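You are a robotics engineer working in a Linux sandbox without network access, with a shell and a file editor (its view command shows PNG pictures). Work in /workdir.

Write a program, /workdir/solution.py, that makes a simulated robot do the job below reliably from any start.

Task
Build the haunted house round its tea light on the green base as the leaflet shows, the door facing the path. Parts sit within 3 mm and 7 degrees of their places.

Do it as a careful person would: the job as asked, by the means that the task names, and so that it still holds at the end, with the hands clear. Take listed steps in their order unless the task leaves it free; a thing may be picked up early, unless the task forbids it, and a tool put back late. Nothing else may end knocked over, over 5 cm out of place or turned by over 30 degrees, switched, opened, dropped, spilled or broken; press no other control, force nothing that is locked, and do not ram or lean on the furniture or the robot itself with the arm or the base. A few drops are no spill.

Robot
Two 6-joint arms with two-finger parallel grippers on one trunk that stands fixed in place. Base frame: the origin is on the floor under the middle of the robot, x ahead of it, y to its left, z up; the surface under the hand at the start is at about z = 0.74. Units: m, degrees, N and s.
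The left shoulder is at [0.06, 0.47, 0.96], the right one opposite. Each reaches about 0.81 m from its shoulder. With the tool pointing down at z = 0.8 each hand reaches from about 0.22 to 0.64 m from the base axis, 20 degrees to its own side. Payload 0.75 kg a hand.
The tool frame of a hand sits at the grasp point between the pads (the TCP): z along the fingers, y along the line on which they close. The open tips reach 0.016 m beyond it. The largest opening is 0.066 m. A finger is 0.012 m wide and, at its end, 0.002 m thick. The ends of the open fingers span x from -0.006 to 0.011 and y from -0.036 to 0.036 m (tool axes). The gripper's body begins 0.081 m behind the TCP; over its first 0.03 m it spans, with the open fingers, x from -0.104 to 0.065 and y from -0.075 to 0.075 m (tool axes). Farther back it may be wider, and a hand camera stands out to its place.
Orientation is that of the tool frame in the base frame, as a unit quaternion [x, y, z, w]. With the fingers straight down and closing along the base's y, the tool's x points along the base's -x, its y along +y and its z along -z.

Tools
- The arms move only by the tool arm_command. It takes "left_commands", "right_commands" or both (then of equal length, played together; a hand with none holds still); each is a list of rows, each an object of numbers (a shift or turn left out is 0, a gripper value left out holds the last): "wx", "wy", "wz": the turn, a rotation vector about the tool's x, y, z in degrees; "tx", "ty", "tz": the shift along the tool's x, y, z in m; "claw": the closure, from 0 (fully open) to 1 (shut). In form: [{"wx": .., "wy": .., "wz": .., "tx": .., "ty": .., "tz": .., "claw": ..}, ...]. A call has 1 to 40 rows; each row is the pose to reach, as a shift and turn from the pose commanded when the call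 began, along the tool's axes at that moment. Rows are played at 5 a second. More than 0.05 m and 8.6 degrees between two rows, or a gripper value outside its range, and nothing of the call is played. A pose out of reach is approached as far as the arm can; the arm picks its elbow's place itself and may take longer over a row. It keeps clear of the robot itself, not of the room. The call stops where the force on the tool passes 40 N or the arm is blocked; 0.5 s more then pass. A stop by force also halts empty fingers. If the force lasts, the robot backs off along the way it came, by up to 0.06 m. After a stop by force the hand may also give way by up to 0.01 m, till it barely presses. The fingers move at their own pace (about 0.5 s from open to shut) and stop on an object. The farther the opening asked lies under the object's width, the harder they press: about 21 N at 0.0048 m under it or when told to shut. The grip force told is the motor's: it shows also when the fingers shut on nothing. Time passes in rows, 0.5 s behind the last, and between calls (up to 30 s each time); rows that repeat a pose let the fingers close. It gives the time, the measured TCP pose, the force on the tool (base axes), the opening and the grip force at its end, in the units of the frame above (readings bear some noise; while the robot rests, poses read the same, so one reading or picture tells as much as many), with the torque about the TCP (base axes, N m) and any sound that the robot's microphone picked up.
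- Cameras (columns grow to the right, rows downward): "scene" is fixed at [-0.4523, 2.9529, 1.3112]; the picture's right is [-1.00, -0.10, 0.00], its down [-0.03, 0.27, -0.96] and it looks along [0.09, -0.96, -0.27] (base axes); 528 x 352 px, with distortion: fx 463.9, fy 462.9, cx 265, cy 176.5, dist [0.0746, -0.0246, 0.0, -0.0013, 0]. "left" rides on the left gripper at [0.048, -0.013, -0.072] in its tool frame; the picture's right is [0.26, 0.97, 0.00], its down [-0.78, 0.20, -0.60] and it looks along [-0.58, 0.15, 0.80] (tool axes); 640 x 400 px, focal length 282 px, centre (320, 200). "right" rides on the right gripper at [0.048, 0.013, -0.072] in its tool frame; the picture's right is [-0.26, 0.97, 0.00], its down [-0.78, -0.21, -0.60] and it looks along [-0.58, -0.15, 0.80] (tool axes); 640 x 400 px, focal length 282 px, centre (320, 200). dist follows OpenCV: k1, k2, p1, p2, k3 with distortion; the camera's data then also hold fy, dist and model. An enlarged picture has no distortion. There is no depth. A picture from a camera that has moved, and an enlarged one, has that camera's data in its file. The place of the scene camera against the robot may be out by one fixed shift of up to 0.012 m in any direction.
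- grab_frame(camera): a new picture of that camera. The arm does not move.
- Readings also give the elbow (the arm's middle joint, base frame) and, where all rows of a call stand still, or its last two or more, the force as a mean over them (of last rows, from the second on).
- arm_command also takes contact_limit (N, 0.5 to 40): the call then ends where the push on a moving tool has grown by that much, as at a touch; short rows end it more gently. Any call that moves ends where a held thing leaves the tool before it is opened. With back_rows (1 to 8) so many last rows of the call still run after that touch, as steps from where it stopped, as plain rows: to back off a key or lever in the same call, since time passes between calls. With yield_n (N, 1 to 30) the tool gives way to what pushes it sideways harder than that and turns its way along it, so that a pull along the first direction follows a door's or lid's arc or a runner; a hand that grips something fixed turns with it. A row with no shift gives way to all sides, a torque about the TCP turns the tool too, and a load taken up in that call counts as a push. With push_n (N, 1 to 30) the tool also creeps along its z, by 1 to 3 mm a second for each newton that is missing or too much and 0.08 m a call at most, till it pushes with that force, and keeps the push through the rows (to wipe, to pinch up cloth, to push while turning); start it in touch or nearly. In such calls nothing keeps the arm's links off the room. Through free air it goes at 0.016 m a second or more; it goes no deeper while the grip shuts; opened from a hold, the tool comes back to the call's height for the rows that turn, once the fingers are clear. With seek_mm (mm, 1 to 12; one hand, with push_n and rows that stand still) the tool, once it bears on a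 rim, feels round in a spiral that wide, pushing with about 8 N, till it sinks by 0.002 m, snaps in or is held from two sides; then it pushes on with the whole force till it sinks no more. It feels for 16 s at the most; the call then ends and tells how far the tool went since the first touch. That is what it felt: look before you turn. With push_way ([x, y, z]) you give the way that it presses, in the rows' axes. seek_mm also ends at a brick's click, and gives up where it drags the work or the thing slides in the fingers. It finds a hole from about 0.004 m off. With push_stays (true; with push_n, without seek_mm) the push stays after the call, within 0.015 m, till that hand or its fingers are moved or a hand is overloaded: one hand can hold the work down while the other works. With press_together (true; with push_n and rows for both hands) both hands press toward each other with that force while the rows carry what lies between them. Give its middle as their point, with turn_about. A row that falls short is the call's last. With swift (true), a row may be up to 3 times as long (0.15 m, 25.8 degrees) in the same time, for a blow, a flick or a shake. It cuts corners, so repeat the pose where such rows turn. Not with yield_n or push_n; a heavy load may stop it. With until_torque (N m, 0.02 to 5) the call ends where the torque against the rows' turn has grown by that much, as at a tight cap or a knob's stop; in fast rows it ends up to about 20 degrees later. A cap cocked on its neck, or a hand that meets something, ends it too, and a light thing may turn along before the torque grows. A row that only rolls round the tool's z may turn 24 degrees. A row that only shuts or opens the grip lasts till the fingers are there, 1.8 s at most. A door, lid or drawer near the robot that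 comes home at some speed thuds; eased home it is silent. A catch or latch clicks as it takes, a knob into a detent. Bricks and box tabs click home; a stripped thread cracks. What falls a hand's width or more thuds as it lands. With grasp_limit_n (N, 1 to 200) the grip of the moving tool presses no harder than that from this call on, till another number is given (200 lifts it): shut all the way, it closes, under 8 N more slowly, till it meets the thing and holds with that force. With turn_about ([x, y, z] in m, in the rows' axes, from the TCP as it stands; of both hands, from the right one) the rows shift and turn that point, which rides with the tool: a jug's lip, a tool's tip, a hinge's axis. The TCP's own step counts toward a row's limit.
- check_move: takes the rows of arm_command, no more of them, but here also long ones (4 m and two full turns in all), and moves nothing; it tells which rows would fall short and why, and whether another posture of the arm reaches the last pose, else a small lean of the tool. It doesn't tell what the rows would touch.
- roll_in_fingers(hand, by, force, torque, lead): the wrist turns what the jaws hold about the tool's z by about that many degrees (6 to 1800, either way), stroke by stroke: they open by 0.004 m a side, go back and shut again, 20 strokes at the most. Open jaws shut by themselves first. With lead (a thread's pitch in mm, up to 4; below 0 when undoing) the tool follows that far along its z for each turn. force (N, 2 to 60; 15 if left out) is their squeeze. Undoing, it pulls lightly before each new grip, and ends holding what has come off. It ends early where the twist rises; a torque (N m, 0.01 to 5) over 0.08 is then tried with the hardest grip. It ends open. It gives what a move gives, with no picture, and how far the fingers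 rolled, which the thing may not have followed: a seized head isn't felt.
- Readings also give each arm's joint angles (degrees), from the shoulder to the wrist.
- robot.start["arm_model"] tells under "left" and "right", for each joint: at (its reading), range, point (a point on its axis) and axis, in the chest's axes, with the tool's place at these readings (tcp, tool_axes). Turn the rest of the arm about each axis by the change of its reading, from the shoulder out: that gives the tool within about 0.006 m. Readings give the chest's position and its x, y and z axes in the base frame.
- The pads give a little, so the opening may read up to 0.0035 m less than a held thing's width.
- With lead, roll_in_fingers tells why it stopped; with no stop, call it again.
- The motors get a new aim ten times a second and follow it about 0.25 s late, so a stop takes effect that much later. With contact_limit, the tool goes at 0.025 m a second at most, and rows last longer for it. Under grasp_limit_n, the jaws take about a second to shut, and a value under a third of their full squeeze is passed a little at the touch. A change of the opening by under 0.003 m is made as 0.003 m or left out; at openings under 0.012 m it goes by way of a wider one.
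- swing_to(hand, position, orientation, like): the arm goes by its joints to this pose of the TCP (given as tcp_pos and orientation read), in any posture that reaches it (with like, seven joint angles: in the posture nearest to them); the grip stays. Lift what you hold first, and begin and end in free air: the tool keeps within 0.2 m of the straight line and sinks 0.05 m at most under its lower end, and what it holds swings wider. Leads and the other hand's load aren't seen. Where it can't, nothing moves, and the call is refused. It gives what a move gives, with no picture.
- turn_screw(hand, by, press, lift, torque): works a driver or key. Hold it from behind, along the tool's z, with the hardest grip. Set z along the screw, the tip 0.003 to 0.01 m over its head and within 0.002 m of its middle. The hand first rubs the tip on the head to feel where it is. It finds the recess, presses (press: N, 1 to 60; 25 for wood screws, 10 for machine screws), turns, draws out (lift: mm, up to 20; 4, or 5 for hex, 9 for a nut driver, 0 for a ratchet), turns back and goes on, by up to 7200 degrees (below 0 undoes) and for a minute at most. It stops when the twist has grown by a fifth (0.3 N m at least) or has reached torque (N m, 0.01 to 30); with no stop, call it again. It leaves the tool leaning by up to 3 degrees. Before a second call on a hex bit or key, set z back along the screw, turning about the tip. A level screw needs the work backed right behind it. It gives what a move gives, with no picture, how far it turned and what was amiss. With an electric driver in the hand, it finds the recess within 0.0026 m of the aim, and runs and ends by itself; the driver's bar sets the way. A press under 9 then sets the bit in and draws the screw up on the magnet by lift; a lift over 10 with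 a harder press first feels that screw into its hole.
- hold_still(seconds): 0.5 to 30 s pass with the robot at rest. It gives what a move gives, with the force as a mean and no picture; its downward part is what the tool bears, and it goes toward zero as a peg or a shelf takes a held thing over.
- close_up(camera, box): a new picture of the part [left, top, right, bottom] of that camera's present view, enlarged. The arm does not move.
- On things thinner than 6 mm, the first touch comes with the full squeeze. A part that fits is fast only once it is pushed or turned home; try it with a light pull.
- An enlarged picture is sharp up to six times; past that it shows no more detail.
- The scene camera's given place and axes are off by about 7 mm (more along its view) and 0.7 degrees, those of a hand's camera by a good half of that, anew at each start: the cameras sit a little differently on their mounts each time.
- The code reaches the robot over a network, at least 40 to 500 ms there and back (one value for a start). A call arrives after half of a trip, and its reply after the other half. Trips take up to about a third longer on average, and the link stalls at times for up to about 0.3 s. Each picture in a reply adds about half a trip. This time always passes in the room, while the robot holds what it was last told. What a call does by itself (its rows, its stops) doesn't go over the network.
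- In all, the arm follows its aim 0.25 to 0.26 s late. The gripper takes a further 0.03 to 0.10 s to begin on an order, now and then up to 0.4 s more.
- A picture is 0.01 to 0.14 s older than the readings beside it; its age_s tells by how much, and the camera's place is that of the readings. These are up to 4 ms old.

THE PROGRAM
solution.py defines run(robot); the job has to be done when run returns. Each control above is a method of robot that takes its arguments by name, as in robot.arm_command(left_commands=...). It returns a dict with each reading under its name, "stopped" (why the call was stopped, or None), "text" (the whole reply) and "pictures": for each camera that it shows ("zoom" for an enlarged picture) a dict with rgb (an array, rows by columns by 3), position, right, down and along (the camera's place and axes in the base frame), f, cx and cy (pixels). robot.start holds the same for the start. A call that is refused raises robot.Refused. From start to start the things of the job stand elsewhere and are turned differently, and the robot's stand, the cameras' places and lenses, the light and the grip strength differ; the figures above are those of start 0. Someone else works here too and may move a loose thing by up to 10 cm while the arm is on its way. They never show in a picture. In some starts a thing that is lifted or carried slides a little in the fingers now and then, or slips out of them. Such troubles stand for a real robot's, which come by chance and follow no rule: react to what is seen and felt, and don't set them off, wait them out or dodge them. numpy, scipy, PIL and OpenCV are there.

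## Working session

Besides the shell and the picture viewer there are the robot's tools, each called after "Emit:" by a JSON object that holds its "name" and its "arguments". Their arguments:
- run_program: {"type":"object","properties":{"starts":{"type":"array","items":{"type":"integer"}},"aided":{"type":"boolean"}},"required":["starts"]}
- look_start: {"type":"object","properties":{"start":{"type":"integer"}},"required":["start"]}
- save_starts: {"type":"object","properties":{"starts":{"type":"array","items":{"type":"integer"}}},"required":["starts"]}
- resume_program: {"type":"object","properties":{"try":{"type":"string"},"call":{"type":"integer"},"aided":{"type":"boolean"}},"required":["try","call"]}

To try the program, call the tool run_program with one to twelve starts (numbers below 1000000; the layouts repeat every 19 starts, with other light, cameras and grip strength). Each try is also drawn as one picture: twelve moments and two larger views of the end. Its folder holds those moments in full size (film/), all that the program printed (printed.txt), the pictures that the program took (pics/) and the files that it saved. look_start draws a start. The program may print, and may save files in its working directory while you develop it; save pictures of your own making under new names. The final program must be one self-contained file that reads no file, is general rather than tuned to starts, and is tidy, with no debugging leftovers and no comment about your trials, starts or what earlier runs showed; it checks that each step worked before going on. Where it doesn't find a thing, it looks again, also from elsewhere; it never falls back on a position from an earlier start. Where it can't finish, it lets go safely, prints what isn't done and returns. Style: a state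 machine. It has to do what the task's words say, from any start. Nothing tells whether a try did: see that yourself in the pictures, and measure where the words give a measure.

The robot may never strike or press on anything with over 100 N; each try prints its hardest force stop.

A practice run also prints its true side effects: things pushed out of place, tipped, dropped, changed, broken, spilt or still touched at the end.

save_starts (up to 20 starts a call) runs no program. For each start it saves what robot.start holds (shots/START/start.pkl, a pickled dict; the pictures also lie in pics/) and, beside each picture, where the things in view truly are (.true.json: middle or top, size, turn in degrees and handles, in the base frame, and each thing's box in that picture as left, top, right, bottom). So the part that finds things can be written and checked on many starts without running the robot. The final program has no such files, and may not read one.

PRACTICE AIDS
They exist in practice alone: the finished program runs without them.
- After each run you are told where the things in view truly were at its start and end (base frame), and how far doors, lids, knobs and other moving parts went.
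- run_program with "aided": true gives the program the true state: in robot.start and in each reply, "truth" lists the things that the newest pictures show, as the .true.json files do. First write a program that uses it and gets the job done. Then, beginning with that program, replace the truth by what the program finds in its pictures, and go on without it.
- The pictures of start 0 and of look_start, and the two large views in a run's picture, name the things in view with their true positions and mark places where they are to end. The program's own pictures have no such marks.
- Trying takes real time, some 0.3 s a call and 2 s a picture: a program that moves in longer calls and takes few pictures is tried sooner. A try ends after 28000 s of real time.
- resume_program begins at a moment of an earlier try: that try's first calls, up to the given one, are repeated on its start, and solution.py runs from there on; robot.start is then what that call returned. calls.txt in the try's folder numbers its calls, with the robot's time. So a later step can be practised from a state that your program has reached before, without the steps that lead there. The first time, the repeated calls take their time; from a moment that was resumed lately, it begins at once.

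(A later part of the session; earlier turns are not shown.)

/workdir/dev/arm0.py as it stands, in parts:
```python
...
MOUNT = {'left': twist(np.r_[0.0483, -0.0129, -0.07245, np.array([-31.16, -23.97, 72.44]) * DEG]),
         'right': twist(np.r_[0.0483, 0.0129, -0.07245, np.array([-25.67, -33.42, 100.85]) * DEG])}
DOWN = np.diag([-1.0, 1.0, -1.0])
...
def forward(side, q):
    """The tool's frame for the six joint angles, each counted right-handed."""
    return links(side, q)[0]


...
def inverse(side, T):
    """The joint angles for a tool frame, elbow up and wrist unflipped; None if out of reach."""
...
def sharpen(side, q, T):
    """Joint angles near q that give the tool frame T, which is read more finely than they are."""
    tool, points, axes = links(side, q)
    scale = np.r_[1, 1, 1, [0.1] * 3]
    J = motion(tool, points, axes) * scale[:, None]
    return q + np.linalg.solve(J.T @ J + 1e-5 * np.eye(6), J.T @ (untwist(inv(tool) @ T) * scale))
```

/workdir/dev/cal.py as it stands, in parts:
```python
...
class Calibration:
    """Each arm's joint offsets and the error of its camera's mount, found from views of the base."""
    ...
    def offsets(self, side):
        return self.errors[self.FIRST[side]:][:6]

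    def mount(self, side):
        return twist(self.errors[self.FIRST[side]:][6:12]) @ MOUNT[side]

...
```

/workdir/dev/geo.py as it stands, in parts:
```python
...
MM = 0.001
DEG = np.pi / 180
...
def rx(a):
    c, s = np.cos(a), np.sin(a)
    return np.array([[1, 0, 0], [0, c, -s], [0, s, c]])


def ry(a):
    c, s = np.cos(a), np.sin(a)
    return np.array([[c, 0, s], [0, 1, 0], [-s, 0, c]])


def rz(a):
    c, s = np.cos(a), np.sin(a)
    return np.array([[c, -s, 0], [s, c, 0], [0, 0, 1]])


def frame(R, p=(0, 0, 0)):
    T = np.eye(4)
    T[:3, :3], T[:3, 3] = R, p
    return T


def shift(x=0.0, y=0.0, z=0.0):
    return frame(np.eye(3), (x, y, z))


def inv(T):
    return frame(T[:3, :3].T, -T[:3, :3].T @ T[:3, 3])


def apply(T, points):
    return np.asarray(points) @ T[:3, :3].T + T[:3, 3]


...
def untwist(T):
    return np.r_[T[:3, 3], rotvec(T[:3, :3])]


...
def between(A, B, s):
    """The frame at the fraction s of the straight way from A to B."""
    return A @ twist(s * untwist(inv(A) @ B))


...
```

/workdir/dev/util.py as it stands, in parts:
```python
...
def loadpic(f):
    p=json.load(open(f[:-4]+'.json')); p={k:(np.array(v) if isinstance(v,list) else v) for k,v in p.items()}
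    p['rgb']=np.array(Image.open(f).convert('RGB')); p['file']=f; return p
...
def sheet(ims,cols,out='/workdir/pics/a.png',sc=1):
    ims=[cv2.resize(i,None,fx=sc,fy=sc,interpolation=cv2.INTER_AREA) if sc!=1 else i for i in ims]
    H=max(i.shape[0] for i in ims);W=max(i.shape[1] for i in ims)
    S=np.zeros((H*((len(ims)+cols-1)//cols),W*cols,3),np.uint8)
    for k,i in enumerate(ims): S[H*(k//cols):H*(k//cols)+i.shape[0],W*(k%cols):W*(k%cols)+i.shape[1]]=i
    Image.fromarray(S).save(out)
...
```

```bash
cd /workdir/dev; cat > xarm.py <<'E'
import pickle
LOG=[]
def dump(): pickle.dump(LOG,open('log.pkl','wb'))
def pose(p,az=0,tilt=0,roll=0):
    return frame(rz(np.radians(az))@ry(-np.radians(tilt))@DOWN@rz(np.radians(roll)),p)
class Arm:
    def __init__(s,robot,side,cal):
        s.robot,s.side,s.cal=robot,side,cal
        s.note(robot.start)
        s.skew=robot.start['pictures'][side]['position']-(forward(side,s.q)@MOUNT[side])[:3,3]
        s.trim=-np.array([0,0.7,0,0,0.2,0.1])*DEG
    def note(s,r):
        h=s.side; a=np.radians(r[h+'_joint angles']); k=-1 if h=='left' else 1
        T=frame(Rotation.from_quat(r[h+'_orientation']).as_matrix(),r[h+'_tcp_pos'])
        s.q=sharpen(h,np.array([k*a[0],a[1],a[3],k*a[4],a[5],k*a[6]]),T); s.width=r[h+'_width']; s.force=np.array(r[h+'_contact_force']); s.r=r
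        if r.get('stopped'): print('STOP',r['stopped'],r['text'][:400])
    def tool(s): return forward(s.side,s.q+s.cal.offsets(s.side))
    def joints(s,T): return inverse(s.side,T)-s.cal.offsets(s.side)+s.trim
    def swing(s,T):
        s.qaim=s.joints(T); A=forward(s.side,s.qaim)
        s.note(s.robot.swing_to(hand=s.side,position=list(A[:3,3]),orientation=list(Rotation.from_matrix(A[:3,:3]).as_quat())))
    def play(s,path,claw=None,tag='play',**kw):
        for i in range(0,len(path),40):
            back=inv(forward(s.side,s.qaim)); rows=[]
            for q in path[i:i+40]:
                v=untwist(back@forward(s.side,q)); row=dict(zip(('tx','ty','tz','wx','wy','wz'),map(float,np.r_[v[:3],v[3:]/DEG])))
                if claw is not None: row['claw']=claw
                rows.append(row)
            s.note(s.robot.arm_command(**{s.side+'_commands':rows},**kw)); s.qaim=path[i:i+40][-1]
        LOG.append(dict(tag=tag,h=s.side,qaim=s.qaim.copy(),q=s.q.copy(),tool=s.tool(),force=s.force,width=s.width,t=s.r['time_s']))
    def go(s,T,claw=None,hold=0):
        q=s.joints(T); n=1
        while True:
            path=np.linspace(s.qaim,q,n+1); F=[forward(s.side,x) for x in path]
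            d=np.array([untwist(inv(a)@b) for a,b in zip(F,F[1:])])
            if np.linalg.norm(d[:,:3],axis=1).max()<0.045 and np.linalg.norm(d[:,3:],axis=1).max()<8*DEG: break
            n+=1
        s.play(list(path[1:])+[q]*hold,claw,'go')
    def line(s,T,step=0.004,claw=None,hold=0,tag='line'):
        A=forward(s.side,s.qaim-s.trim+s.cal.offsets(s.side)); n=int(np.ceil(np.linalg.norm(T[:3,3]-A[:3,3])/step))+1
        s.play([s.joints(between(A,T,min(1,(i+1)/n))) for i in range(n+hold)],claw,tag); LOG[-1]['goal']=T
    def settle(s,T,tip=0.016,tol=0.5*MM):
        for k in range(8):
            e=apply(s.tool(),[0,0,tip])-apply(T,[0,0,tip])
            if np.linalg.norm(e*[1,1,0.5])<tol: break
            s.trim=s.trim+0.8*(inverse(s.side,T)-s.cal.offsets(s.side)-s.q)
            s.play([s.joints(T)],None,'settle'); LOG[-1]['goal']=T
        print('settle',k,np.round(e/MM,2))
    def grip(s,w): s.play([s.qaim],1-w/0.066,'grip')
    def picture(s,P=None,k=1,tag='pic'):
        if P is None: r=s.robot.grab_frame(camera=s.side); p=r['pictures'][s.side]
        else:
            c=apply(inv(s.tool()@s.cal.mount(s.side)),P); u,v=320+281.8*c[0]/c[2],200+281.8*c[1]/c[2]
            w,hh=320/k,200/k; u=np.clip(u,w,640-w);v=np.clip(v,hh,400-hh)
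            r=s.robot.close_up(camera=s.side,box=[int(round(x)) for x in (u-w,v-hh,u+w,v+hh)]); p=r['pictures']['zoom']
        u,_,vt=np.linalg.svd(np.c_[p['right'],p['down'],p['along']])
        q=sharpen(s.side,s.q,frame(u@vt,p['position']-s.skew)@inv(MOUNT[s.side])); T=forward(s.side,q+s.cal.offsets(s.side))
        LOG.append(dict(tag=tag,h=s.side,pic=True,q=q,tool=T,cam=T@s.cal.mount(s.side),width=s.width,tools={h:a.tool() for h,a in ARMS.items()},widths={h:a.width for h,a in ARMS.items()}))
ARMS={}
def campose(h,P,dist,az,elev,roll=0,v=120):
    a,e=np.radians(az),np.radians(elev)
    d=np.array([np.cos(a)*np.cos(e),np.sin(a)*np.cos(e),-np.sin(e)])
    right=np.array([-np.sin(a),np.cos(a),0]); down=np.cross(d,right)
    Rc=np.c_[right,down,d]@rz(np.radians(roll))@rx(np.arctan((v-200)/281.8))
    return frame(Rc,np.array(P)-dist*d)@inv(MOUNT[h])
E
cat > mk2.sh <<'E'
#!/bin/bash
cd /workdir/dev; (cat geo.py; for f in shape.py vis.py arm0.py cal.py; do sed '1,/^#---/d' $f; done; cat xarm.py "$@") > ../solution.py
E
chmod +x mk2.sh
cat > e8.py <<'E'
ERR=[-0.00107, 0.00057, 0.00142, 0.01744, 0.00688, 0.04579, -0.00013, 0.00209, -0.00151, -0.00193, 0.00583, 0.0006, 0.00404, 0.00339, -0.00798, 0.01142, -0.01399, -0.04717, -0.00217, -0.00301, 0.00302, -0.00627, 0.00091, -0.00062]
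PARK={'left':pose([0.35,0.45,1.0],0),'right':pose([0.35,-0.45,1.0],0)}
# name, arm, centre xy, top z, azimuth of tool, depth of tips, opening, length beyond tcp, zoom
JOBS=[('wall','left',(0.393,0.2573),0.808,-73,0.016,0.02,0.064,2.6),('door','left',(0.301,0.2293),0.808,-73,0.016,0.02,0.064,2.6),
      ('storey','left',(0.536,0.2813),0.796,12,0.02,0.06,0.052,1.8),('roof','left',(0.476,0.3903),0.776,2,0.008,0.035,0.044,2.2),
      ('light','left',(0.216,0.3893),0.758,-30,0.013,0.055,0.021,3.5),
      ('post','right',(0.348,-0.1277),0.82,16,0.02,0.03,0.072,3),('bat','right',(0.322,-0.2457),0.806,106,0.02,0.024,0.058,2.8),
      ('tree','right',(0.298,-0.1637),0.812,106,0.02,0.024,0.064,2.8),('stone','right',(0.2425,-0.1703),0.788,106,0.016,0.024,0.044,3.5),
      ('chimney','right',(0.445,0.0263),0.772,36,0.011,0.032,0.037,4)]
def shows(h):
    k=1 if h=='left' else -1
    return [pose([0.42,0.1*k,0.98],-90*k,85,r) for r in (0,-90*k)]+[pose([0.42,0.1*k,0.98],-75*k,45,-90*k),pose([0.42,0.1*k,0.98],-90*k,0,90*k)]
def watch(h):
    k=1 if h=='left' else -1
    return campose('right' if h=='left' else 'left',[0.42,0.06*k,0.96],0.22,70*k,12,0,120)
def run(robot):
    cal=Calibration(); cal.errors=np.array(ERR)
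    for h in PARK: ARMS[h]=Arm(robot,h,cal); ARMS[h].swing(PARK[h])
    last=None
    for name,h,xy,top,az,depth,opening,length,k in JOBS:
        a=ARMS[h]; b=ARMS['right' if h=='left' else 'left']
        if h!=last: a.go(PARK[h])
        G=pose([*xy,top-depth+0.0164],az); up=lambda z:shift(z=z)@G
        if h!=last: b.go(PARK[b.side])
        last=h
        a.go(up(0.13),1-opening/0.066); a.line(up(depth+0.02),0.02); a.line(up(depth+0.004)); a.settle(up(depth+0.004))
        a.picture(G[:3,3]-[0,0,0.03],2,name+' before')
        a.line(G,tag='down'); print(name,'down',(a.tool()[:3,3]-G[:3,3])/MM)
        a.grip(0); print(name,'width',a.width,a.r[h+'_grip_force'])
        a.line(up(0.016),tag='lift'); a.line(up(0.13),0.02,hold=1); print(name,'width',a.width)
        a.picture(apply(a.tool(),[0,0,length/2]),2,name+' held')
        a.go(pose([0.42,0.15 if h=='left' else -0.15,0.98],-45 if h=='left' else 45))
        b.go(watch(h))
        for S in shows(h):
            a.go(S,hold=1); b.note(a.r); b.picture(apply(a.tool(),[0,0,length*0.6]),k,name+' shown')
        b.go(PARK[b.side])
        a.go(up(0.13)); a.line(up(0.04),0.02); a.line(up(0.014)); a.settle(up(0.013),length)
        a.picture(apply(a.tool(),[0,0,length/2]),2,name+' back')
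        a.line(up(-0.004),0.002,tag='insert'); print(name,'in',(a.tool()[:3,3]-G[:3,3])/MM,a.force,a.width)
        a.grip(opening); a.line(up(0.03)); a.line(up(0.13),0.02)
        dump()
E
./mk2.sh e8.py; cd ..; python - <<'E'
from solution import *
np.set_printoptions(precision=0,suppress=True)
for name,h,xy,top,az,depth,opening,length,k in JOBS:
    G=pose([*xy,top-depth+0.0164],az); print(name,inverse(h,G)/DEG,inverse(h,shift(z=.13)@G)/DEG)
for h in PARK:
    for S in shows(h): print(h,inverse(h,S)/DEG)
    print(inverse('right' if h=='left' else 'left',watch(h))/DEG,watch(h)[:3,3]*1000,watch(h)[:3,2]*100)
import json
print([t for t in json.load(open('shots/0/pics/000_right.true.json'))['things'] if t['name'] in('gravestone','tea light','post holder') or 'light' in t['name']])
E
python - <<'E'
import numpy as np
# gravestone in start 9
a=np.radians(-74); print(np.array([.31,-.208])+np.array([[np.cos(a),-np.sin(a)],[np.sin(a),np.cos(a)]])@[-.056,-.058])
E
```

```text
wall [-33.  24. 109.   0.  47.  40.] [-33.  11. 100.   0.  69.  40.]
door [-45.  16. 122.   0.  42.  28.] [-45.   1. 112.   0.  66.  28.]
storey [-22.  43.  75.   0.  61. -34.] [-22.  34.  66.   0.  80. -34.]
roof [-11.  30. 102.   0.  47. -13.] [-11.  17.  95.   0.  68. -13.]
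light [-27.   7. 158.   0.  15.   3.] [-27. -25. 149.   0.  57.   3.]
post [50. 30. 95.  0. 55. 34.] [50. 20. 85.  0. 75. 34.]
bat [ 41.  18. 121.   0.  41. -65.] [ 41.   2. 112.   0.  65. -65.]
tree [ 52.  23. 111.   0.  47. -54.] [ 52.   9. 102.   0.  69. -54.]
stone [ 59.  20. 120.   0.  39. -47.] [ 59.   5. 112.   0.  63. -47.]
[ 0.23881113 -0.17015631]Traceback (most recent call last):
  File "<stdin>", line 4, in <module>
TypeError: unsupported operand type(s) for /: 'NoneType' and 'float'
```

```bash
cd /workdir/dev; python - <<'E'
s=open('e8.py').read()
s=s.replace("""(0.2425,-0.1703),0.788,106,0.016,0.024,0.044,3.5),
      ('chimney','right',(0.445,0.0263),0.772,36,0.011,0.032,0.037,4)]""","""(0.2388,-0.1693),0.788,106,0.016,0.024,0.044,3.5)]""")
open('e8.py','w').write(s)
E
./mk2.sh e8.py; cd ..; python - <<'E'
from solution import *
np.set_printoptions(precision=0,suppress=True)
for h in PARK:
    for S in shows(h): print(h,inverse(h,S)/DEG)
    print(inverse('right' if h=='left' else 'left',watch(h))/DEG,watch(h)[:3,3]*1000,watch(h)[:3,2]*100)
E
```

```text
left [ -25.   25.  109. -105.   68.  136.]
left [ -25.   25.  109. -105.   68.   46.]
left [-36.  13. 101. -46.  38. -21.]
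left [-46.  34.  56.   0.  91. 134.]
[ 44.   7. 110.  68.  23. -96.] [ 377.  -60. 1009.] [ 29.  79. -54.]
right [  25.   25.  109.  105.   68. -136.]
right [ 25.  25. 109. 105.  68. -46.]
right [ 36.  13. 101.  46.  38.  21.]
right [  46.   34.   56.    0.   91. -134.]
[-44.   7. 110. -68.  23.  96.] [ 377.   60. 1009.] [ 29. -79. -54.]
```

```bash
cd /workdir/dev; sed -i 's/0.96\],0.22,70\*k/0.96],0.24,70*k/' e8.py; ./mk2.sh e8.py
```

```text
(no output)
```

Emit:
{"name": "run_program", "arguments": {"starts": [9]}}

```text
start 9: the program ran to its end; ended at 641 s after 396 calls; force stops 1, the hardest at 42 N; side effects: none; picture: runs/014_start9/film.png
truly, at the start (base frame, m): graveyard base middle [0.306, 0.062, 0.749], turned -9.0 degrees; window wall middle [0.393, 0.256, 0.776], turned -73.0 degrees; window wall middle [0.362, 0.247, 0.776], turned -73.0 degrees; window wall middle [0.332, 0.238, 0.776], turned -73.0 degrees; door wall middle [0.301, 0.228, 0.776], turned -73.0 degrees; grooved corner post middle [0.348, -0.129, 0.782], turned -74.0 degrees; grooved corner post middle [0.36, -0.171, 0.782], turned -74.0 degrees; grooved corner post middle [0.372, -0.213, 0.782], turned -74.0 degrees; grooved corner post middle [0.384, -0.256, 0.782], turned -74.0 degrees; upper storey middle [0.536, 0.28, 0.768], turned -168.0 degrees; slate roof middle [0.476, 0.389, 0.758], turned 2.0 degrees; chimney middle [0.445, 0.025, 0.756], turned -144.0 degrees; roof bat middle [0.322, -0.247, 0.775], turned -74.0 degrees; dead tree middle [0.298, -0.165, 0.778], turned -74.0 degrees; post holder middle [0.31, -0.208, 0.747], turned -74.0 degrees; wall holder middle [0.347, 0.242, 0.747], turned -73.0 degrees
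truly, at the end (base frame, m): graveyard base middle [0.306, 0.062, 0.749], turned -9.0 degrees; battery tea light middle [0.216, 0.388, 0.758], turned -123.0 degrees; window wall middle [0.391, 0.262, 0.756], turned -73.0 degrees; window wall middle [0.357, 0.253, 0.776], turned -72.0 degrees; window wall middle [0.327, 0.243, 0.776], turned -72.0 degrees; door wall middle [0.294, 0.233, 0.776], turned -72.0 degrees; grooved corner post middle [0.4, -0.113, 0.748], turned -73.0 degrees; grooved corner post middle [0.341, -0.184, 0.782], turned -76.0 degrees; grooved corner post middle [0.352, -0.227, 0.782], turned -76.0 degrees; grooved corner post middle [0.362, -0.269, 0.782], turned -76.0 degrees; upper storey middle [0.569, 0.273, 0.768], turned -171.0 degrees; slate roof middle [0.482, 0.387, 0.758], turned 5.0 degrees; chimney middle [0.445, 0.025, 0.756], turned -144.0 degrees; roof bat middle [0.298, -0.258, 0.775], turned -76.0 degrees; gravestone middle [0.22, -0.18, 0.766], turned -76.0 degrees; dead tree middle [0.277, -0.176, 0.778], turned -76.0 degrees
settle 7 [ 0.9   1.06 -1.26]
wall down [ 3.84105046 -3.40451104  6.30474759]
wall width 0.0039 33.2
wall width 0.0039
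settle 7 [ 1.08 -1.33  2.51]
wall in [ 2.86787842 -0.48341221 12.61227373] [-5.6  3.  37. ] 0.0039
settle 7 [ 1.11 -1.77  1.26]
door down [ 6.05204221 -5.5583128  15.52640754]
door width 0.0 26.2
door width 0.0
settle 7 [-0.13 -1.22  1.77]
STOP stopped in row 6 (left hand): the force on the tool passed its limit at 42 N (the readings are from after the stop); the commanded pose is now the measured one time_s: 141.0
left_tcp_pos: [0.3039, 0.2258, 0.824]
left_orientation: [0.569, 0.822, -0.005, 0.013]
left_contact_force: [-0.5, 2.3, 3.0]
left_ft_torque: [-0.04, 0.01, -0.05]
left_width: 0.0
left_grip_force: 0.8
left_joint angles: [44.9, 13.7, 0.0, 121.7, 0.4, 43.1, -24.9]
left_elbow: [0.151, 0.379, 1.2371]
right_tcp_pos: [0.3445, -0.4538, 0.9946]
right_orientation: [0.02, 1.0, -0.007, -0.012]
righ
door in [ 2.88376458 -0.62752788 15.06879151] [-0.5  2.3  3. ] 0.0
settle 7 [ 0.2   0.51 -0.31]
storey down [ 2.48590899 -0.76403047  9.76286723]
storey width 0.0431 33.1
storey width 0.0431
settle 5 [ 0.08 -0.25 -0.6 ]
storey in [ 5.19843098 -1.46178709  9.16788672] [-1.2  1.3 14.4] 0.0431
settle 7 [-0.39  0.27 -0.17]
roof down [ 1.8682561  -0.74947425  2.41106708]
roof width 0.0188 33.3
roof width 0.0188
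settle 7 [ 0.03 -0.07 -1.58]
roof in [ 5.05290199 -0.37858018  8.26445615] [0.3 0.2 1.5] 0.0188
settle 7 [ 8.37 -4.08 15.15]
light down [ 7.2523684  -3.64333895 31.83674682]
light width 0.0 25.3
light width 0.0
settle 7 [ 3.59 -2.28 22.85]
light in [ 3.0797097  -1.8715335  35.63865694] [ 0.2 -0.6  2. ] 0.0
settle 7 [2.22 1.11 0.4 ]
post down [0.56403459 2.12037347 3.93320319]
post width 0.0148 33.2
post width 0.0148
settle 7 [-0.83  0.34  1.85]
post in [ 5.59774241  2.71551112 14.35137896] [-4.  -3.2 31.8] 0.0148
settle 7 [-0.29  0.58  0.21]
bat down [ 9.85130067  8.60185181 20.61162969]
bat width 0.0 25.9
bat width 0.0
settle 7 [-2.73 -0.3  -0.89]
bat in [ 3.09633956  3.49238593 -0.08361371] [ 0.3 -0.4  1.8] 0.0
settle 6 [ 0.07  0.32 -0.53]
tree down [ 5.49711393  7.45051475 12.76542137]
tree width 0.0 25.5
tree width 0.0
settle 7 [-1.61 -1.7  -1.69]
tree in [2.05861056 2.34048041 3.46472008] [0.9 0.7 2. ] 0.0
settle 7 [-1.64 -0.53 -0.63]
stone down [2.75974386 1.93583469 3.03137167]
stone width 0.0 25.8
stone width 0.0
settle 7 [-0.76 -0.   -1.06]
stone in [4.37796451 4.62650329 2.49529945] [0.2 1.7 1.6] 0.0
```

```bash
cd /workdir; python - <<'E'
import pickle,numpy as np
np.set_printoptions(precision=2,suppress=True,linewidth=200)
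L=pickle.load(open('runs/014_start9/log.pkl','rb'))
for e in L[:48]:
    if e.get('pic'): print('pic',e['tag']); continue
    print(e['tag'],e['h'][0],e['t'],np.degrees(e['q']-e['qaim']),(e['tool'][:3,3]-e['goal'][:3,3])*1000 if 'goal' in e else '',e['force'],e['width'])
E
```

```text
go l 4.0 [-0.07  1.7  -0.1   0.01  0.29  0.07]  [ 3.3 -1.1  0.7] 0.0661
go r 4.9 [ 0.3   1.38  0.04 -0.12  0.1   0.39]  [2.7 0.5 0.9] 0.0661
go l 7.5 [-0.01 -0.24  1.19 -0.    0.05 -0.23]  [-3.5  1.5  0.1] 0.0199
line l 9.4 [-0.01  0.23 -0.13 -0.06  0.2   0.05] [ 1.39 -1.14  3.78] [-0.3 -0.2  1. ] 0.0199
line l 11.2 [-0.06  0.08 -0.21  0.06  0.53 -0.05] [ 1.23 -1.1   5.1 ] [-0.3 -0.6  2.5] 0.0199
settle l 12.1 [-0.05 -0.02 -0.03 -0.04  0.3  -0.01] [ 0.   -0.32  1.01] [ 0.9 -0.5  2. ] 0.0199
settle l 12.9 [-0.03  0.05  0.15 -0.1   0.08  0.03] [-0.5   0.28 -0.98] [-0.1 -0.8  0.9] 0.0199
settle l 13.8 [-0.    0.08  0.36 -0.17 -0.19  0.06] [-0.6   0.38 -1.28] [-0.4 -0.1  1.4] 0.0199
settle l 14.6 [ 0.06  0.1   0.53 -0.22 -0.28  0.22] [-0.7   0.79 -1.08] [-1.6  1.   0.4] 0.0199
settle l 15.5 [ 0.11  0.29  0.64 -0.26 -0.28  0.25] [-1.    0.99 -1.97] [-2.5  1.8  0.5] 0.0199
settle l 16.4 [ 0.2   0.48  0.63 -0.01 -0.22  0.14] [ 0.01  1.59 -1.66] [-2.   2.   0.1] 0.0199
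settle l 17.2 [ 0.28  0.72  0.45  0.18 -0.15  0.07] [ 0.91  0.99 -1.26] [-2.8  2.1  0. ] 0.0199
settle l 18.2 [ 0.19  0.88  0.38  0.38  0.03 -0.18] [-0.27  0.4  -1.06] [-1.   2.  -0.3] 0.0199
pic wall before
down l 20.5 [ 0.09  0.12 -0.15  0.27  0.06 -0.03] [ 3.84 -3.4   6.3 ] [ 1.2 -0.8  2.1] 0.0199
grip l 21.6 [ 0.09  0.19 -0.16 -0.32  0.36  0.21]  [-2.6  1.5  3.1] 0.0039
lift l 23.4 [-0.    2.2   0.13 -0.19 -0.11  0.01] [-2.71 -1.41 -9.15] [-0.4 -0.7 -2.2] 0.0039
line l 25.7 [-0.17  2.17  0.83  0.07 -0.32 -0.05] [ -3.42  -1.52 -12.01] [-0.2  0.2 -2.5] 0.0039
pic wall held
go l 27.4 [ 0.32  0.3   0.74  0.06 -0.31  0.38]  [-3.6  3.2 -1.7] 0.0039
go r 31.9 [-0.14  0.28  0.61 -0.86  0.4   0.86]  [-2.  -2.6  0. ] 0.0661
go l 36.5 [-0.18  0.82 -0.16  0.68 -0.22 -0.52]  [ 1.4 -0.1  0.4] 0.0039
pic wall shown
go l 40.0 [-0.06  0.93  0.06  0.34 -0.15  0.11]  [ 1.2 -1.6  0.2] 0.0039
pic wall shown
go l 42.7 [ 0.31  2.45  1.04 -0.41  0.04  0.55]  [ 0.4 -0.5 -2.8] 0.0039
pic wall shown
go l 49.2 [ 0.24  0.6   0.29 -0.14 -0.09 -0.02]  [-4.3  4.8 -1.5] 0.0039
pic wall shown
go r 53.9 [ 0.05  0.96  0.47  0.52 -0.43 -0.58]  [3.8 0.  1.3] 0.0661
go l 57.3 [-0.1   2.12  0.21  0.07  0.01  0.41]  [ 4.  -2.4 -0.7] 0.0039
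line l 59.2 [ 0.2  -0.09  0.4  -0.22 -0.03  0.61] [ 0.5  -2.02  5.56] [ 1.  -0.7  2.2] 0.0039
line l 61.4 [ 0.16  0.09 -0.14 -0.29  0.33  0.63] [ 2.29 -3.63  6.48] [ 0.9 -0.5  2.3] 0.0039
settle l 62.2 [ 0.07 -0.01 -0.59 -0.15  0.76  0.34] [ 1.9  -1.93  3.01] [-0.3 -0.9  6.1] 0.0039
settle l 63.1 [-0.02 -0.27 -0.66  0.02  0.54  0.12] [ 1.89 -1.55  2.71] [ 1.7 -2.6 17.1] 0.0039
settle l 63.9 [-0.09 -0.62 -0.59  0.15  0.1  -0.06] [ 1.88 -1.46  2.7 ] [ 0.  -0.9 16.9] 0.0039
settle l 64.8 [-0.04 -0.86 -0.65 -0.02 -0.15  0.24] [ 1.86 -1.36  2.4 ] [ 1.9 -2.4 18.5] 0.0039
settle l 65.7 [ 0.05 -1.15 -0.62 -0.28 -0.45  0.45] [ 1.66 -1.16  2.39] [ 3.5 -4.1 20.2] 0.0039
settle l 66.5 [ 0.01 -1.46 -0.54 -0.21 -0.8   0.34] [ 1.47 -1.06  2.3 ] [ 2.1 -3.2 22. ] 0.0039
settle l 67.4 [-0.   -1.78 -0.5  -0.33 -0.86  0.38] [ 0.67 -0.95  2.5 ] [ 0.7 -3.  22.2] 0.0039
settle l 68.2 [-0.19 -2.04 -0.51 -0.09 -0.65  0.01] [-0.3  -0.74  2.33] [ 2.3 -3.7 19. ] 0.0039
pic wall back
insert l 71.1 [-0.01 -3.89 -0.89  0.15  0.77  0.04] [ 2.87 -0.48 16.61] [-5.6  3.  37. ] 0.0039
grip l 72.2 [ 0.04  0.17 -0.16  0.07  0.21  0.16]  [1.  0.6 2. ] 0.0199
line l 74.8 [ 0.02  2.27  0.75  0.1  -0.38  0.16] [-16.04  11.69 -31.47] [-0.5  0.7 -2.8] 0.0199
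line l 76.7 [ 0.16  2.14  1.18  0.21 -0.56  0.11] [ -9.45   9.31 -33.84] [-0.1  0.9 -2.3] 0.0199
go l 78.1 [ 0.75  2.24 -0.19 -0.28  0.16  0.83]  [ 2.3 -2.7  0. ] 0.0199
line l 79.9 [ 0.1  -0.1  -0.35 -0.08  0.61  0.31] [-5.92  7.56 -9.82] [ 0.9 -0.1  1.5] 0.0199
```

```bash
cd /workdir; cat > dev/ld.py <<'E'
from util import *
def loadlog(d):
    L=pickle.load(open(d+'/log.pkl','rb'))
    fs=[f for f in sorted(glob.glob(d+'/pics/*.png')) if not os.path.basename(f).startswith('000')]
    E=[e for e in L if e.get('pic')]
    for e,f in zip(E,fs): e['file']=f
    return L,E
E
cd dev; rm -f ../pics/[abc].png; python - <<'E'
from ld import *
L,E=loadlog('../runs/014_start9')
def S(names,out,cols=3):
    sheet([loadpic(e['file'])['rgb'][::-1,::-1] for e in E if e['tag'] in names],cols,out)
S(['wall held','wall shown','wall back','post held','post shown','post back'],'../pics/a.png')
S(['storey held','storey shown','storey back','roof held','roof shown','roof back'],'../pics/b.png')
E
```

```text
(no output)
```

View /workdir/pics/a.png

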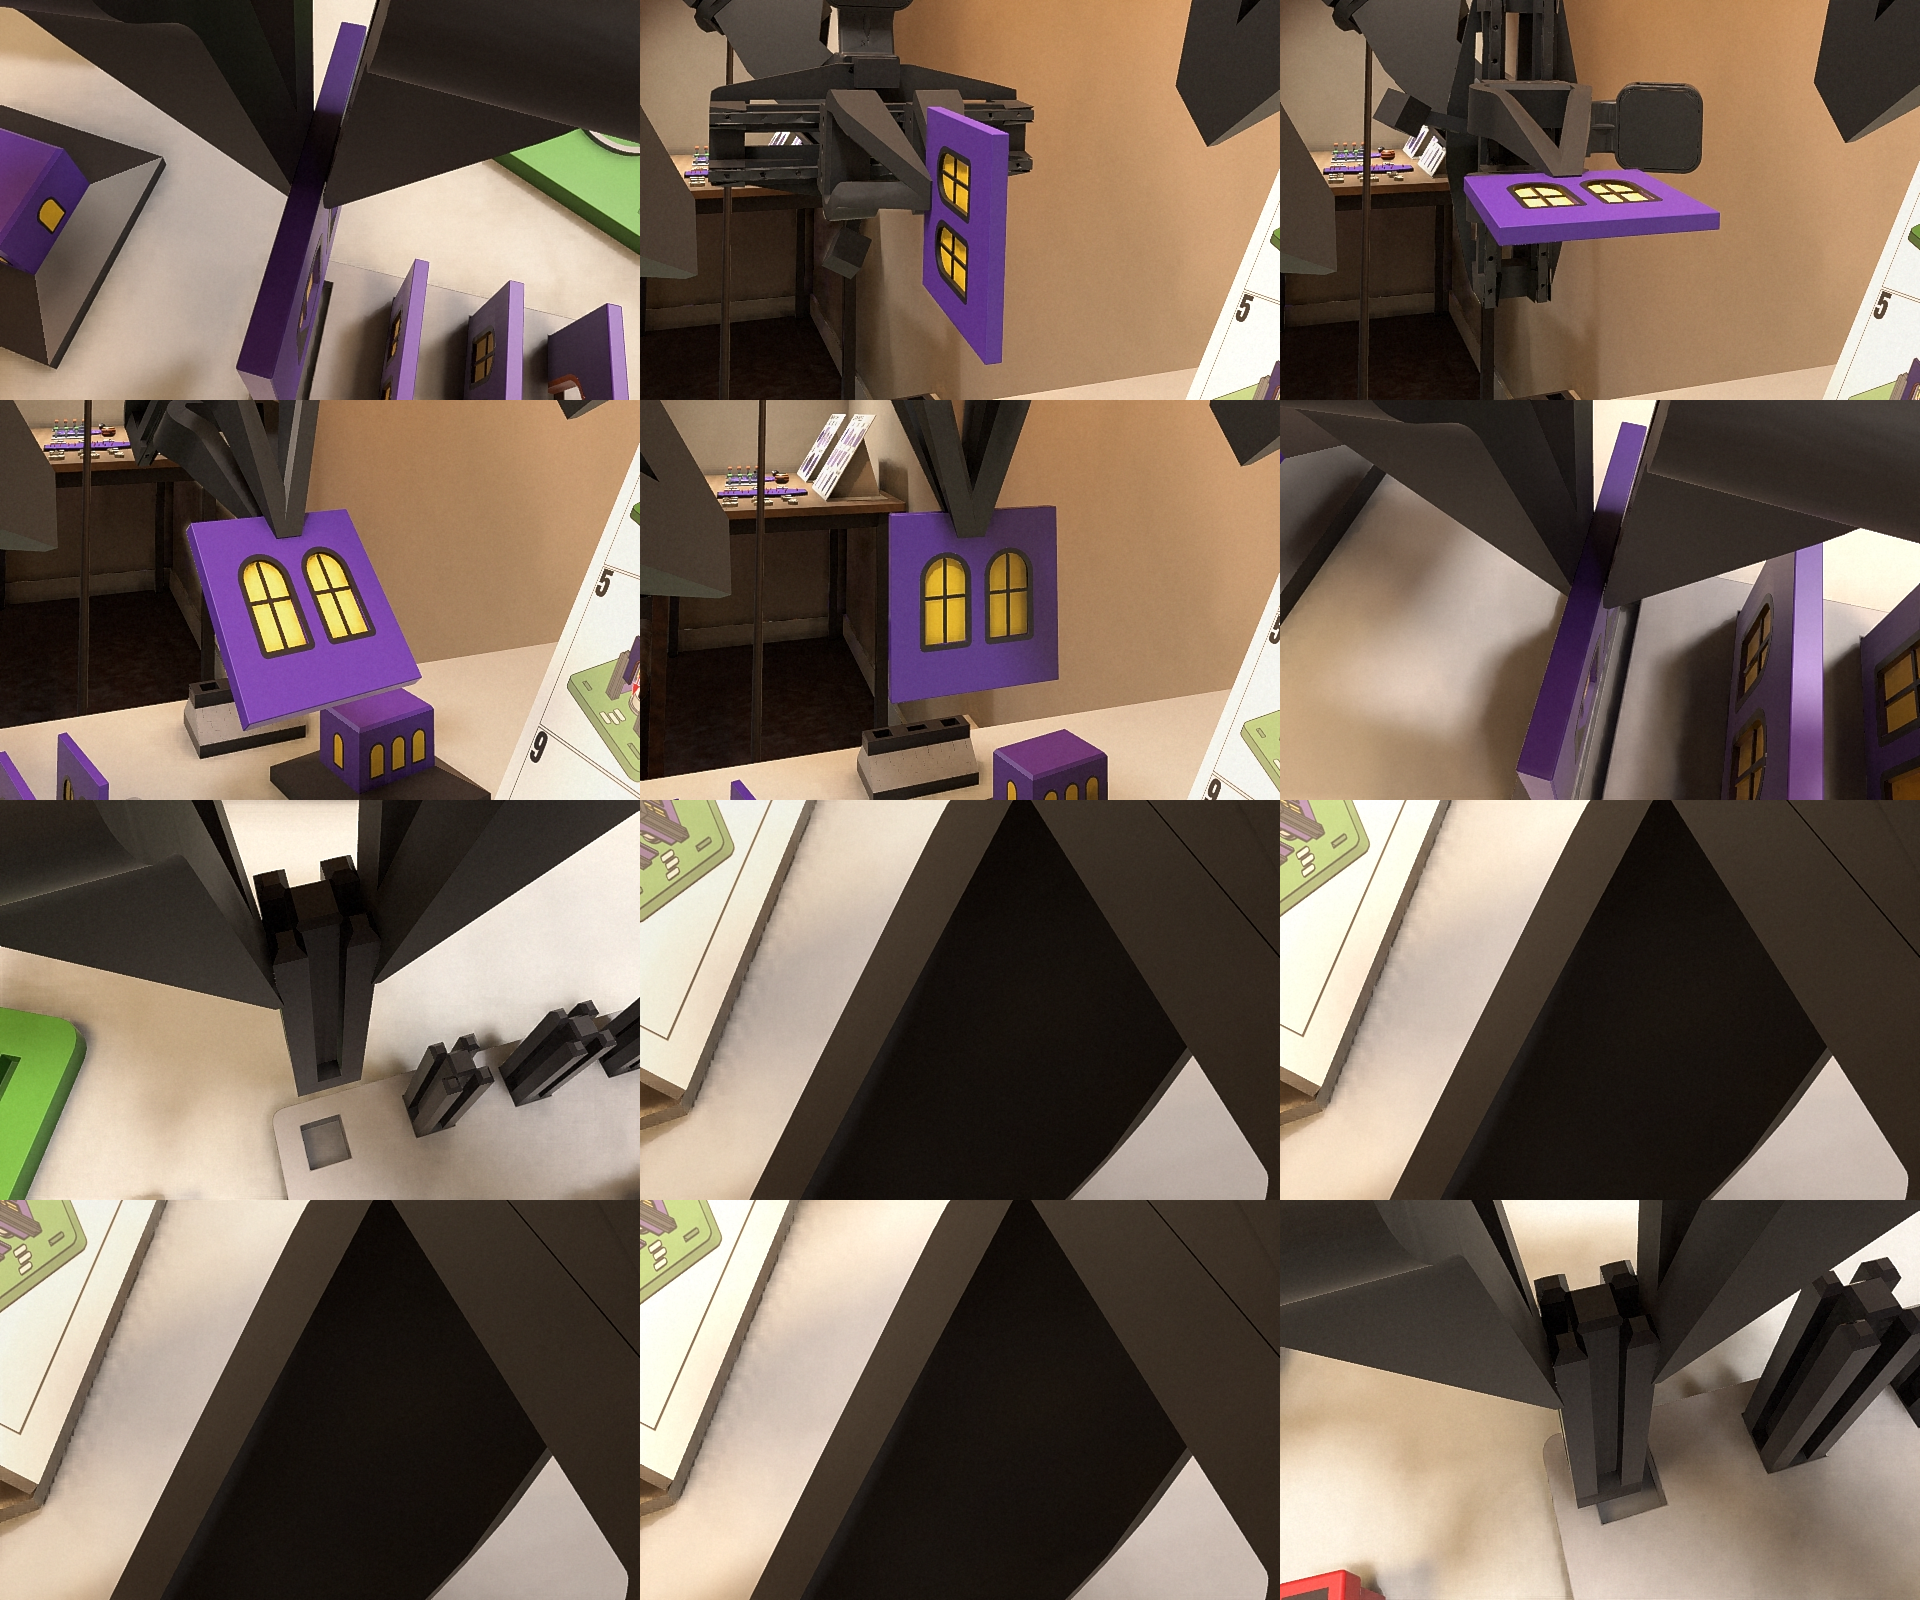

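View /workdir/pics/b.png

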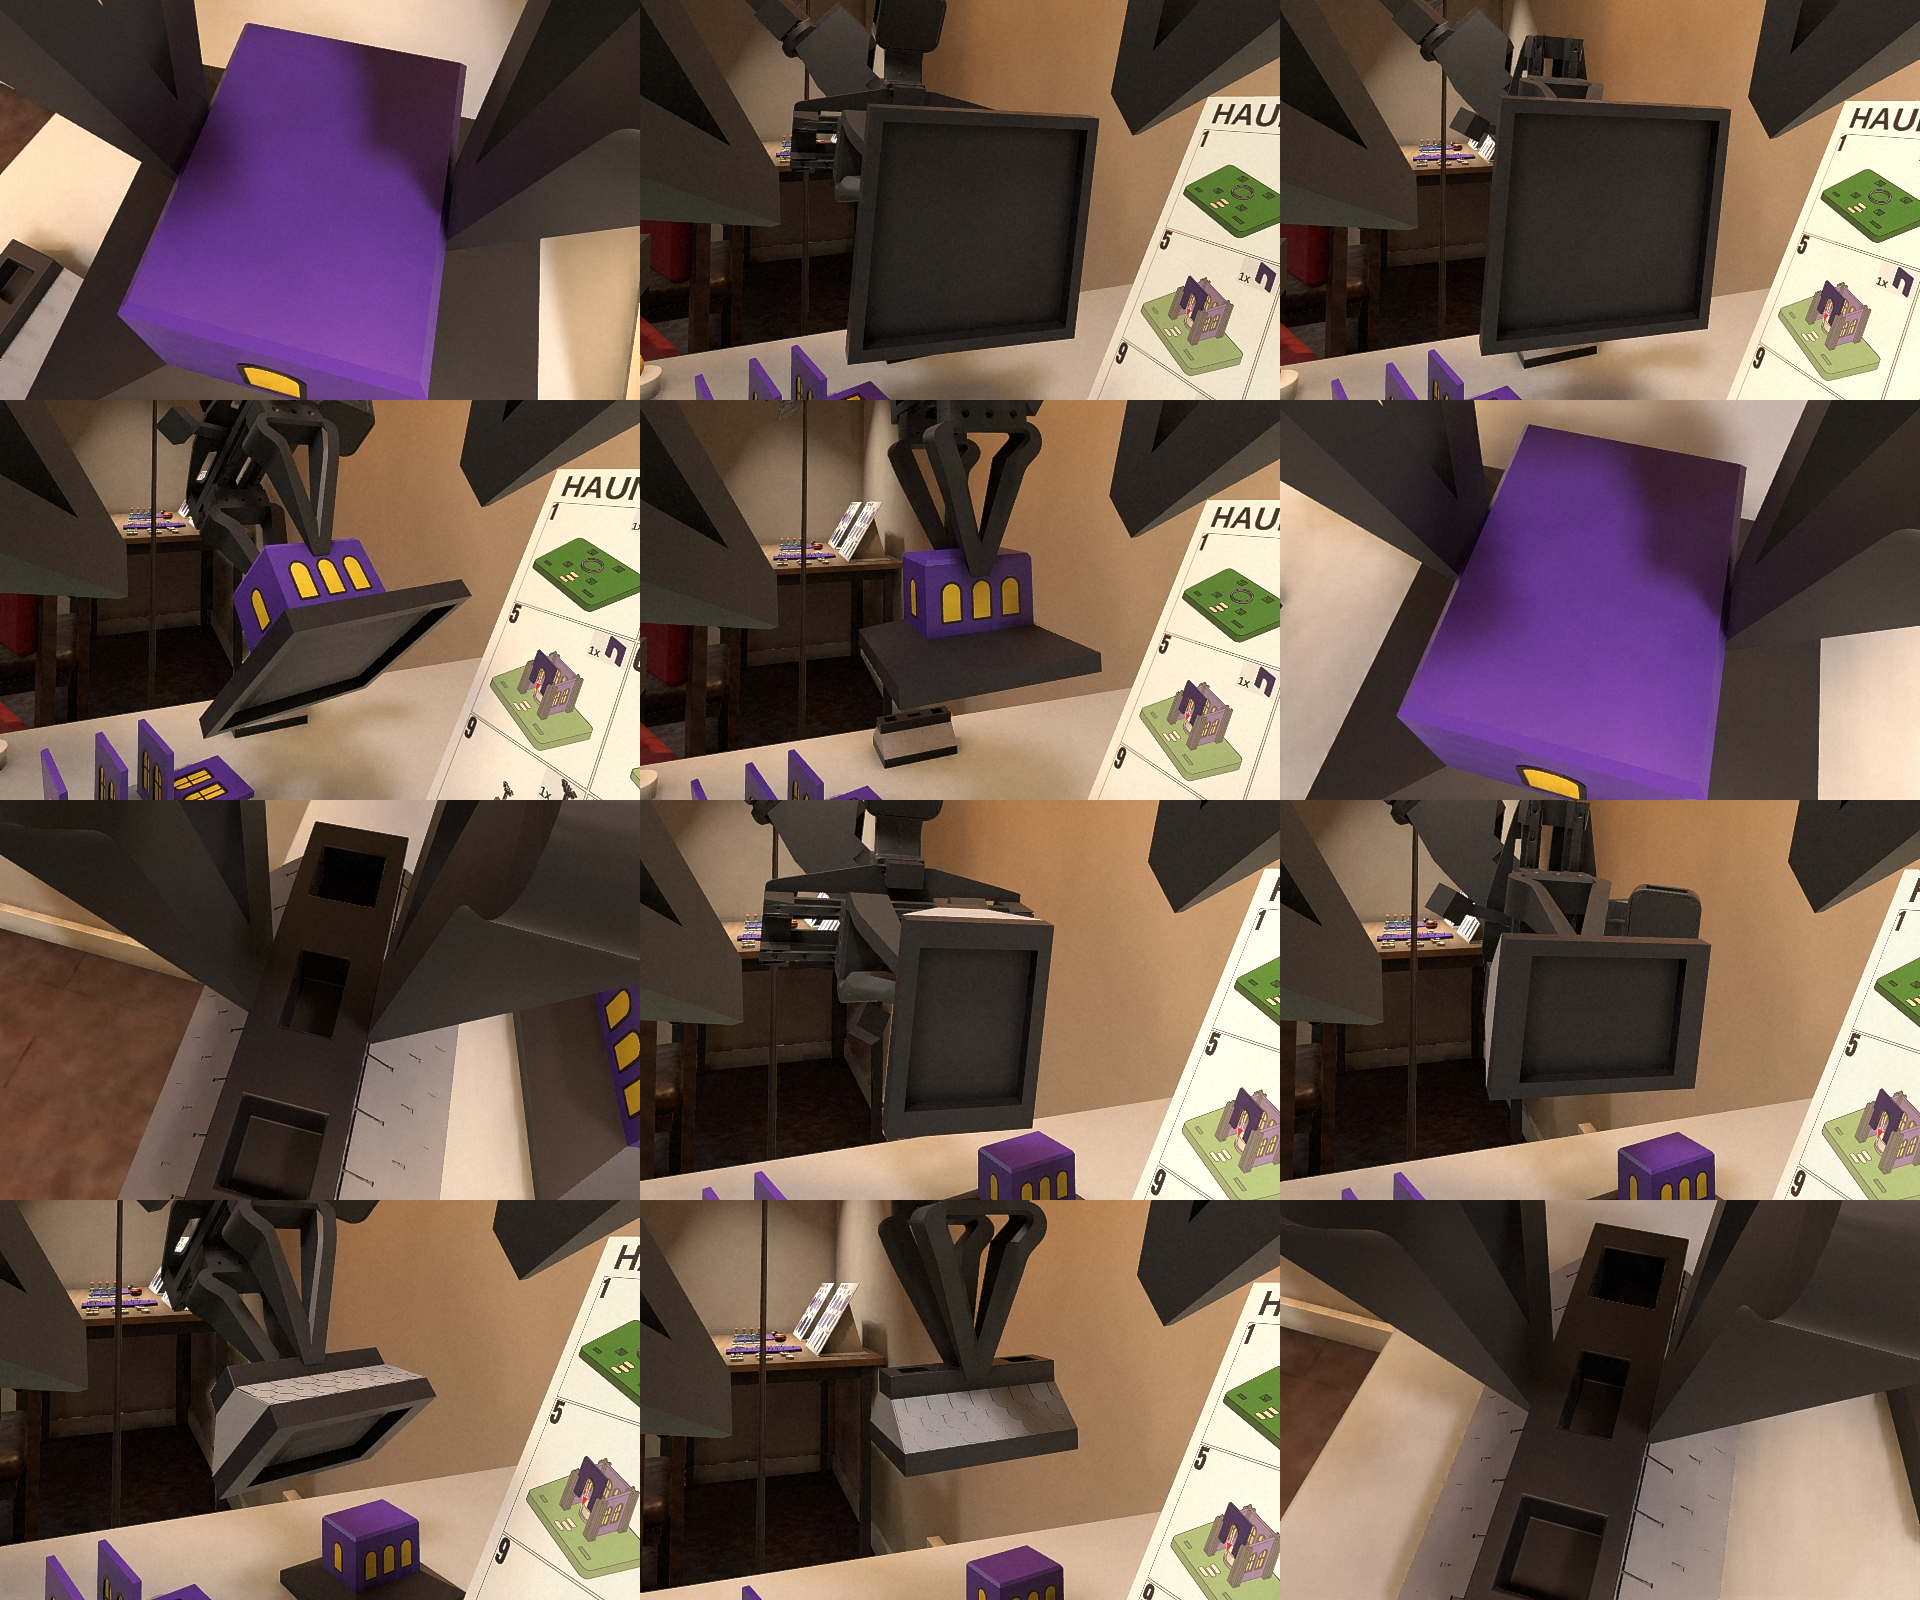

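```bash
cd /workdir/dev
cat > e9.py <<'E'
def run(robot):
    cal=Calibration()
    for h in ('left','right'): ARMS[h]=Arm(robot,h,cal); ARMS[h].trim=np.zeros(6)
    ARMS['right'].swing(pose([0.35,-0.45,1.0],0)); ARMS['left'].swing(pose([0.35,0.45,1.0],0))
    rng=np.random.default_rng(1)
    for h,T in (('left',pose([0.33,0.05,0.92],-55,10)),('right',pose([0.33,-0.2,0.90],45,0,60))):
        a=ARMS[h]; a.go(T); q0=a.qaim.copy()
        for k in range(6): a.play([q0],tag='still')
        amp=np.array([1,2,1.4,1.4,1.4,1.4])*DEG
        for k in range(50):
            tri=2/np.pi*np.arcsin(np.sin(2*np.pi*k/40))
            a.play([q0+amp*tri*[1,1,-1,1,-1,1]],tag='tri')
        for k in range(6): a.play([a.qaim],tag='still')
        for k in range(30):
            a.play([q0+amp*rng.uniform(-1,1,6)],tag='jump')
        for k in range(15):
            a.play(list(np.linspace(a.qaim,q0+amp*rng.uniform(-1.5,1.5,6),7)[1:]),tag='ramp')
        a.go(pose([0.35,0.45 if h=='left' else -0.45,1.0],0))
    dump()
E
./mk2.sh e9.py
```

```text
(no output)
```

Emit:
{"name": "run_program", "arguments": {"starts": [9,3]}}

```text
start 9: the program ran to its end; ended at 228 s after 220 calls; force stops 0; side effects: none; picture: runs/015_start9/film.png
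truly, at the start (base frame, m): graveyard base middle [0.306, 0.062, 0.749], turned -9.0 degrees; window wall middle [0.393, 0.256, 0.776], turned -73.0 degrees; window wall middle [0.362, 0.247, 0.776], turned -73.0 degrees; window wall middle [0.332, 0.238, 0.776], turned -73.0 degrees; door wall middle [0.301, 0.228, 0.776], turned -73.0 degrees; grooved corner post middle [0.348, -0.129, 0.782], turned -74.0 degrees; grooved corner post middle [0.36, -0.171, 0.782], turned -74.0 degrees; grooved corner post middle [0.372, -0.213, 0.782], turned -74.0 degrees; grooved corner post middle [0.384, -0.256, 0.782], turned -74.0 degrees; upper storey middle [0.536, 0.28, 0.768], turned -168.0 degrees; slate roof middle [0.476, 0.389, 0.758], turned 2.0 degrees; chimney middle [0.445, 0.025, 0.756], turned -144.0 degrees; roof bat middle [0.322, -0.247, 0.775], turned -74.0 degrees; dead tree middle [0.298, -0.165, 0.778], turned -74.0 degrees; post holder middle [0.31, -0.208, 0.747], turned -74.0 degrees; wall holder middle [0.347, 0.242, 0.747], turned -73.0 degrees
truly, at the end (base frame, m): graveyard base middle [0.306, 0.062, 0.749], turned -9.0 degrees; window wall middle [0.393, 0.256, 0.776], turned -73.0 degrees; window wall middle [0.362, 0.247, 0.776], turned -73.0 degrees; window wall middle [0.332, 0.238, 0.776], turned -73.0 degrees; door wall middle [0.301, 0.228, 0.776], turned -73.0 degrees; grooved corner post middle [0.348, -0.129, 0.782], turned -74.0 degrees; grooved corner post middle [0.36, -0.171, 0.782], turned -74.0 degrees; grooved corner post middle [0.372, -0.213, 0.782], turned -74.0 degrees; grooved corner post middle [0.384, -0.256, 0.782], turned -74.0 degrees; upper storey middle [0.536, 0.28, 0.768], turned -168.0 degrees; slate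 roof middle [0.476, 0.389, 0.758], turned 2.0 degrees; chimney middle [0.445, 0.025, 0.756], turned -144.0 degrees; roof bat middle [0.322, -0.247, 0.775], turned -74.0 degrees; dead tree middle [0.298, -0.165, 0.778], turned -74.0 degrees; candle tin middle [0.392, -0.475, 0.748], turned -100.0 degrees; earring box middle [0.287, -0.475, 0.748], turned -84.0 degrees

start 3: the program ran to its end; ended at 248 s after 220 calls; force stops 0; side effects: none; picture: runs/015_start3/film.png
truly, at the start (base frame, m): graveyard base middle [0.329, 0.126, 0.749], turned 114.0 degrees; battery tea light middle [0.372, 0.426, 0.758], turned 29.0 degrees; window wall middle [0.385, 0.33, 0.776], turned -75.0 degrees; window wall middle [0.354, 0.322, 0.776], turned -75.0 degrees; window wall middle [0.323, 0.314, 0.776], turned -75.0 degrees; door wall middle [0.292, 0.305, 0.776], turned -75.0 degrees; grooved corner post middle [0.502, -0.065, 0.782], turned -95.0 degrees; grooved corner post middle [0.499, -0.109, 0.782], turned -95.0 degrees; grooved corner post middle [0.495, -0.153, 0.782], turned -95.0 degrees; grooved corner post middle [0.492, -0.196, 0.782], turned -95.0 degrees; upper storey middle [0.535, 0.275, 0.768], turned 171.0 degrees; slate roof middle [0.582, 0.422, 0.758], turned -11.0 degrees; chimney middle [0.286, -0.175, 0.756], turned -170.0 degrees; roof bat middle [0.436, -0.166, 0.775], turned -95.0 degrees; gravestone middle [0.386, -0.067, 0.766], turned -95.0 degrees; dead tree middle [0.443, -0.081, 0.778], turned -95.0 degrees
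truly, at the end (base frame, m): graveyard base middle [0.329, 0.126, 0.749], turned 114.0 degrees; battery tea light middle [0.372, 0.426, 0.758], turned 29.0 degrees; window wall middle [0.385, 0.33, 0.776], turned -75.0 degrees; window wall middle [0.354, 0.322, 0.776], turned -75.0 degrees; window wall middle [0.323, 0.314, 0.776], turned -75.0 degrees; door wall middle [0.292, 0.305, 0.776], turned -75.0 degrees; grooved corner post middle [0.502, -0.065, 0.782], turned -95.0 degrees; grooved corner post middle [0.499, -0.109, 0.782], turned -95.0 degrees; grooved corner post middle [0.495, -0.153, 0.782], turned -95.0 degrees; grooved corner post middle [0.492, -0.196, 0.782], turned -95.0 degrees; upper storey middle [0.535, 0.275, 0.768], turned 171.0 degrees; slate roof middle [0.582, 0.422, 0.758], turned -11.0 degrees; chimney middle [0.286, -0.175, 0.756], turned -170.0 degrees; roof bat middle [0.436, -0.166, 0.775], turned -95.0 degrees; gravestone middle [0.386, -0.067, 0.766], turned -95.0 degrees; dead tree middle [0.443, -0.081, 0.778], turned -95.0 degrees
```

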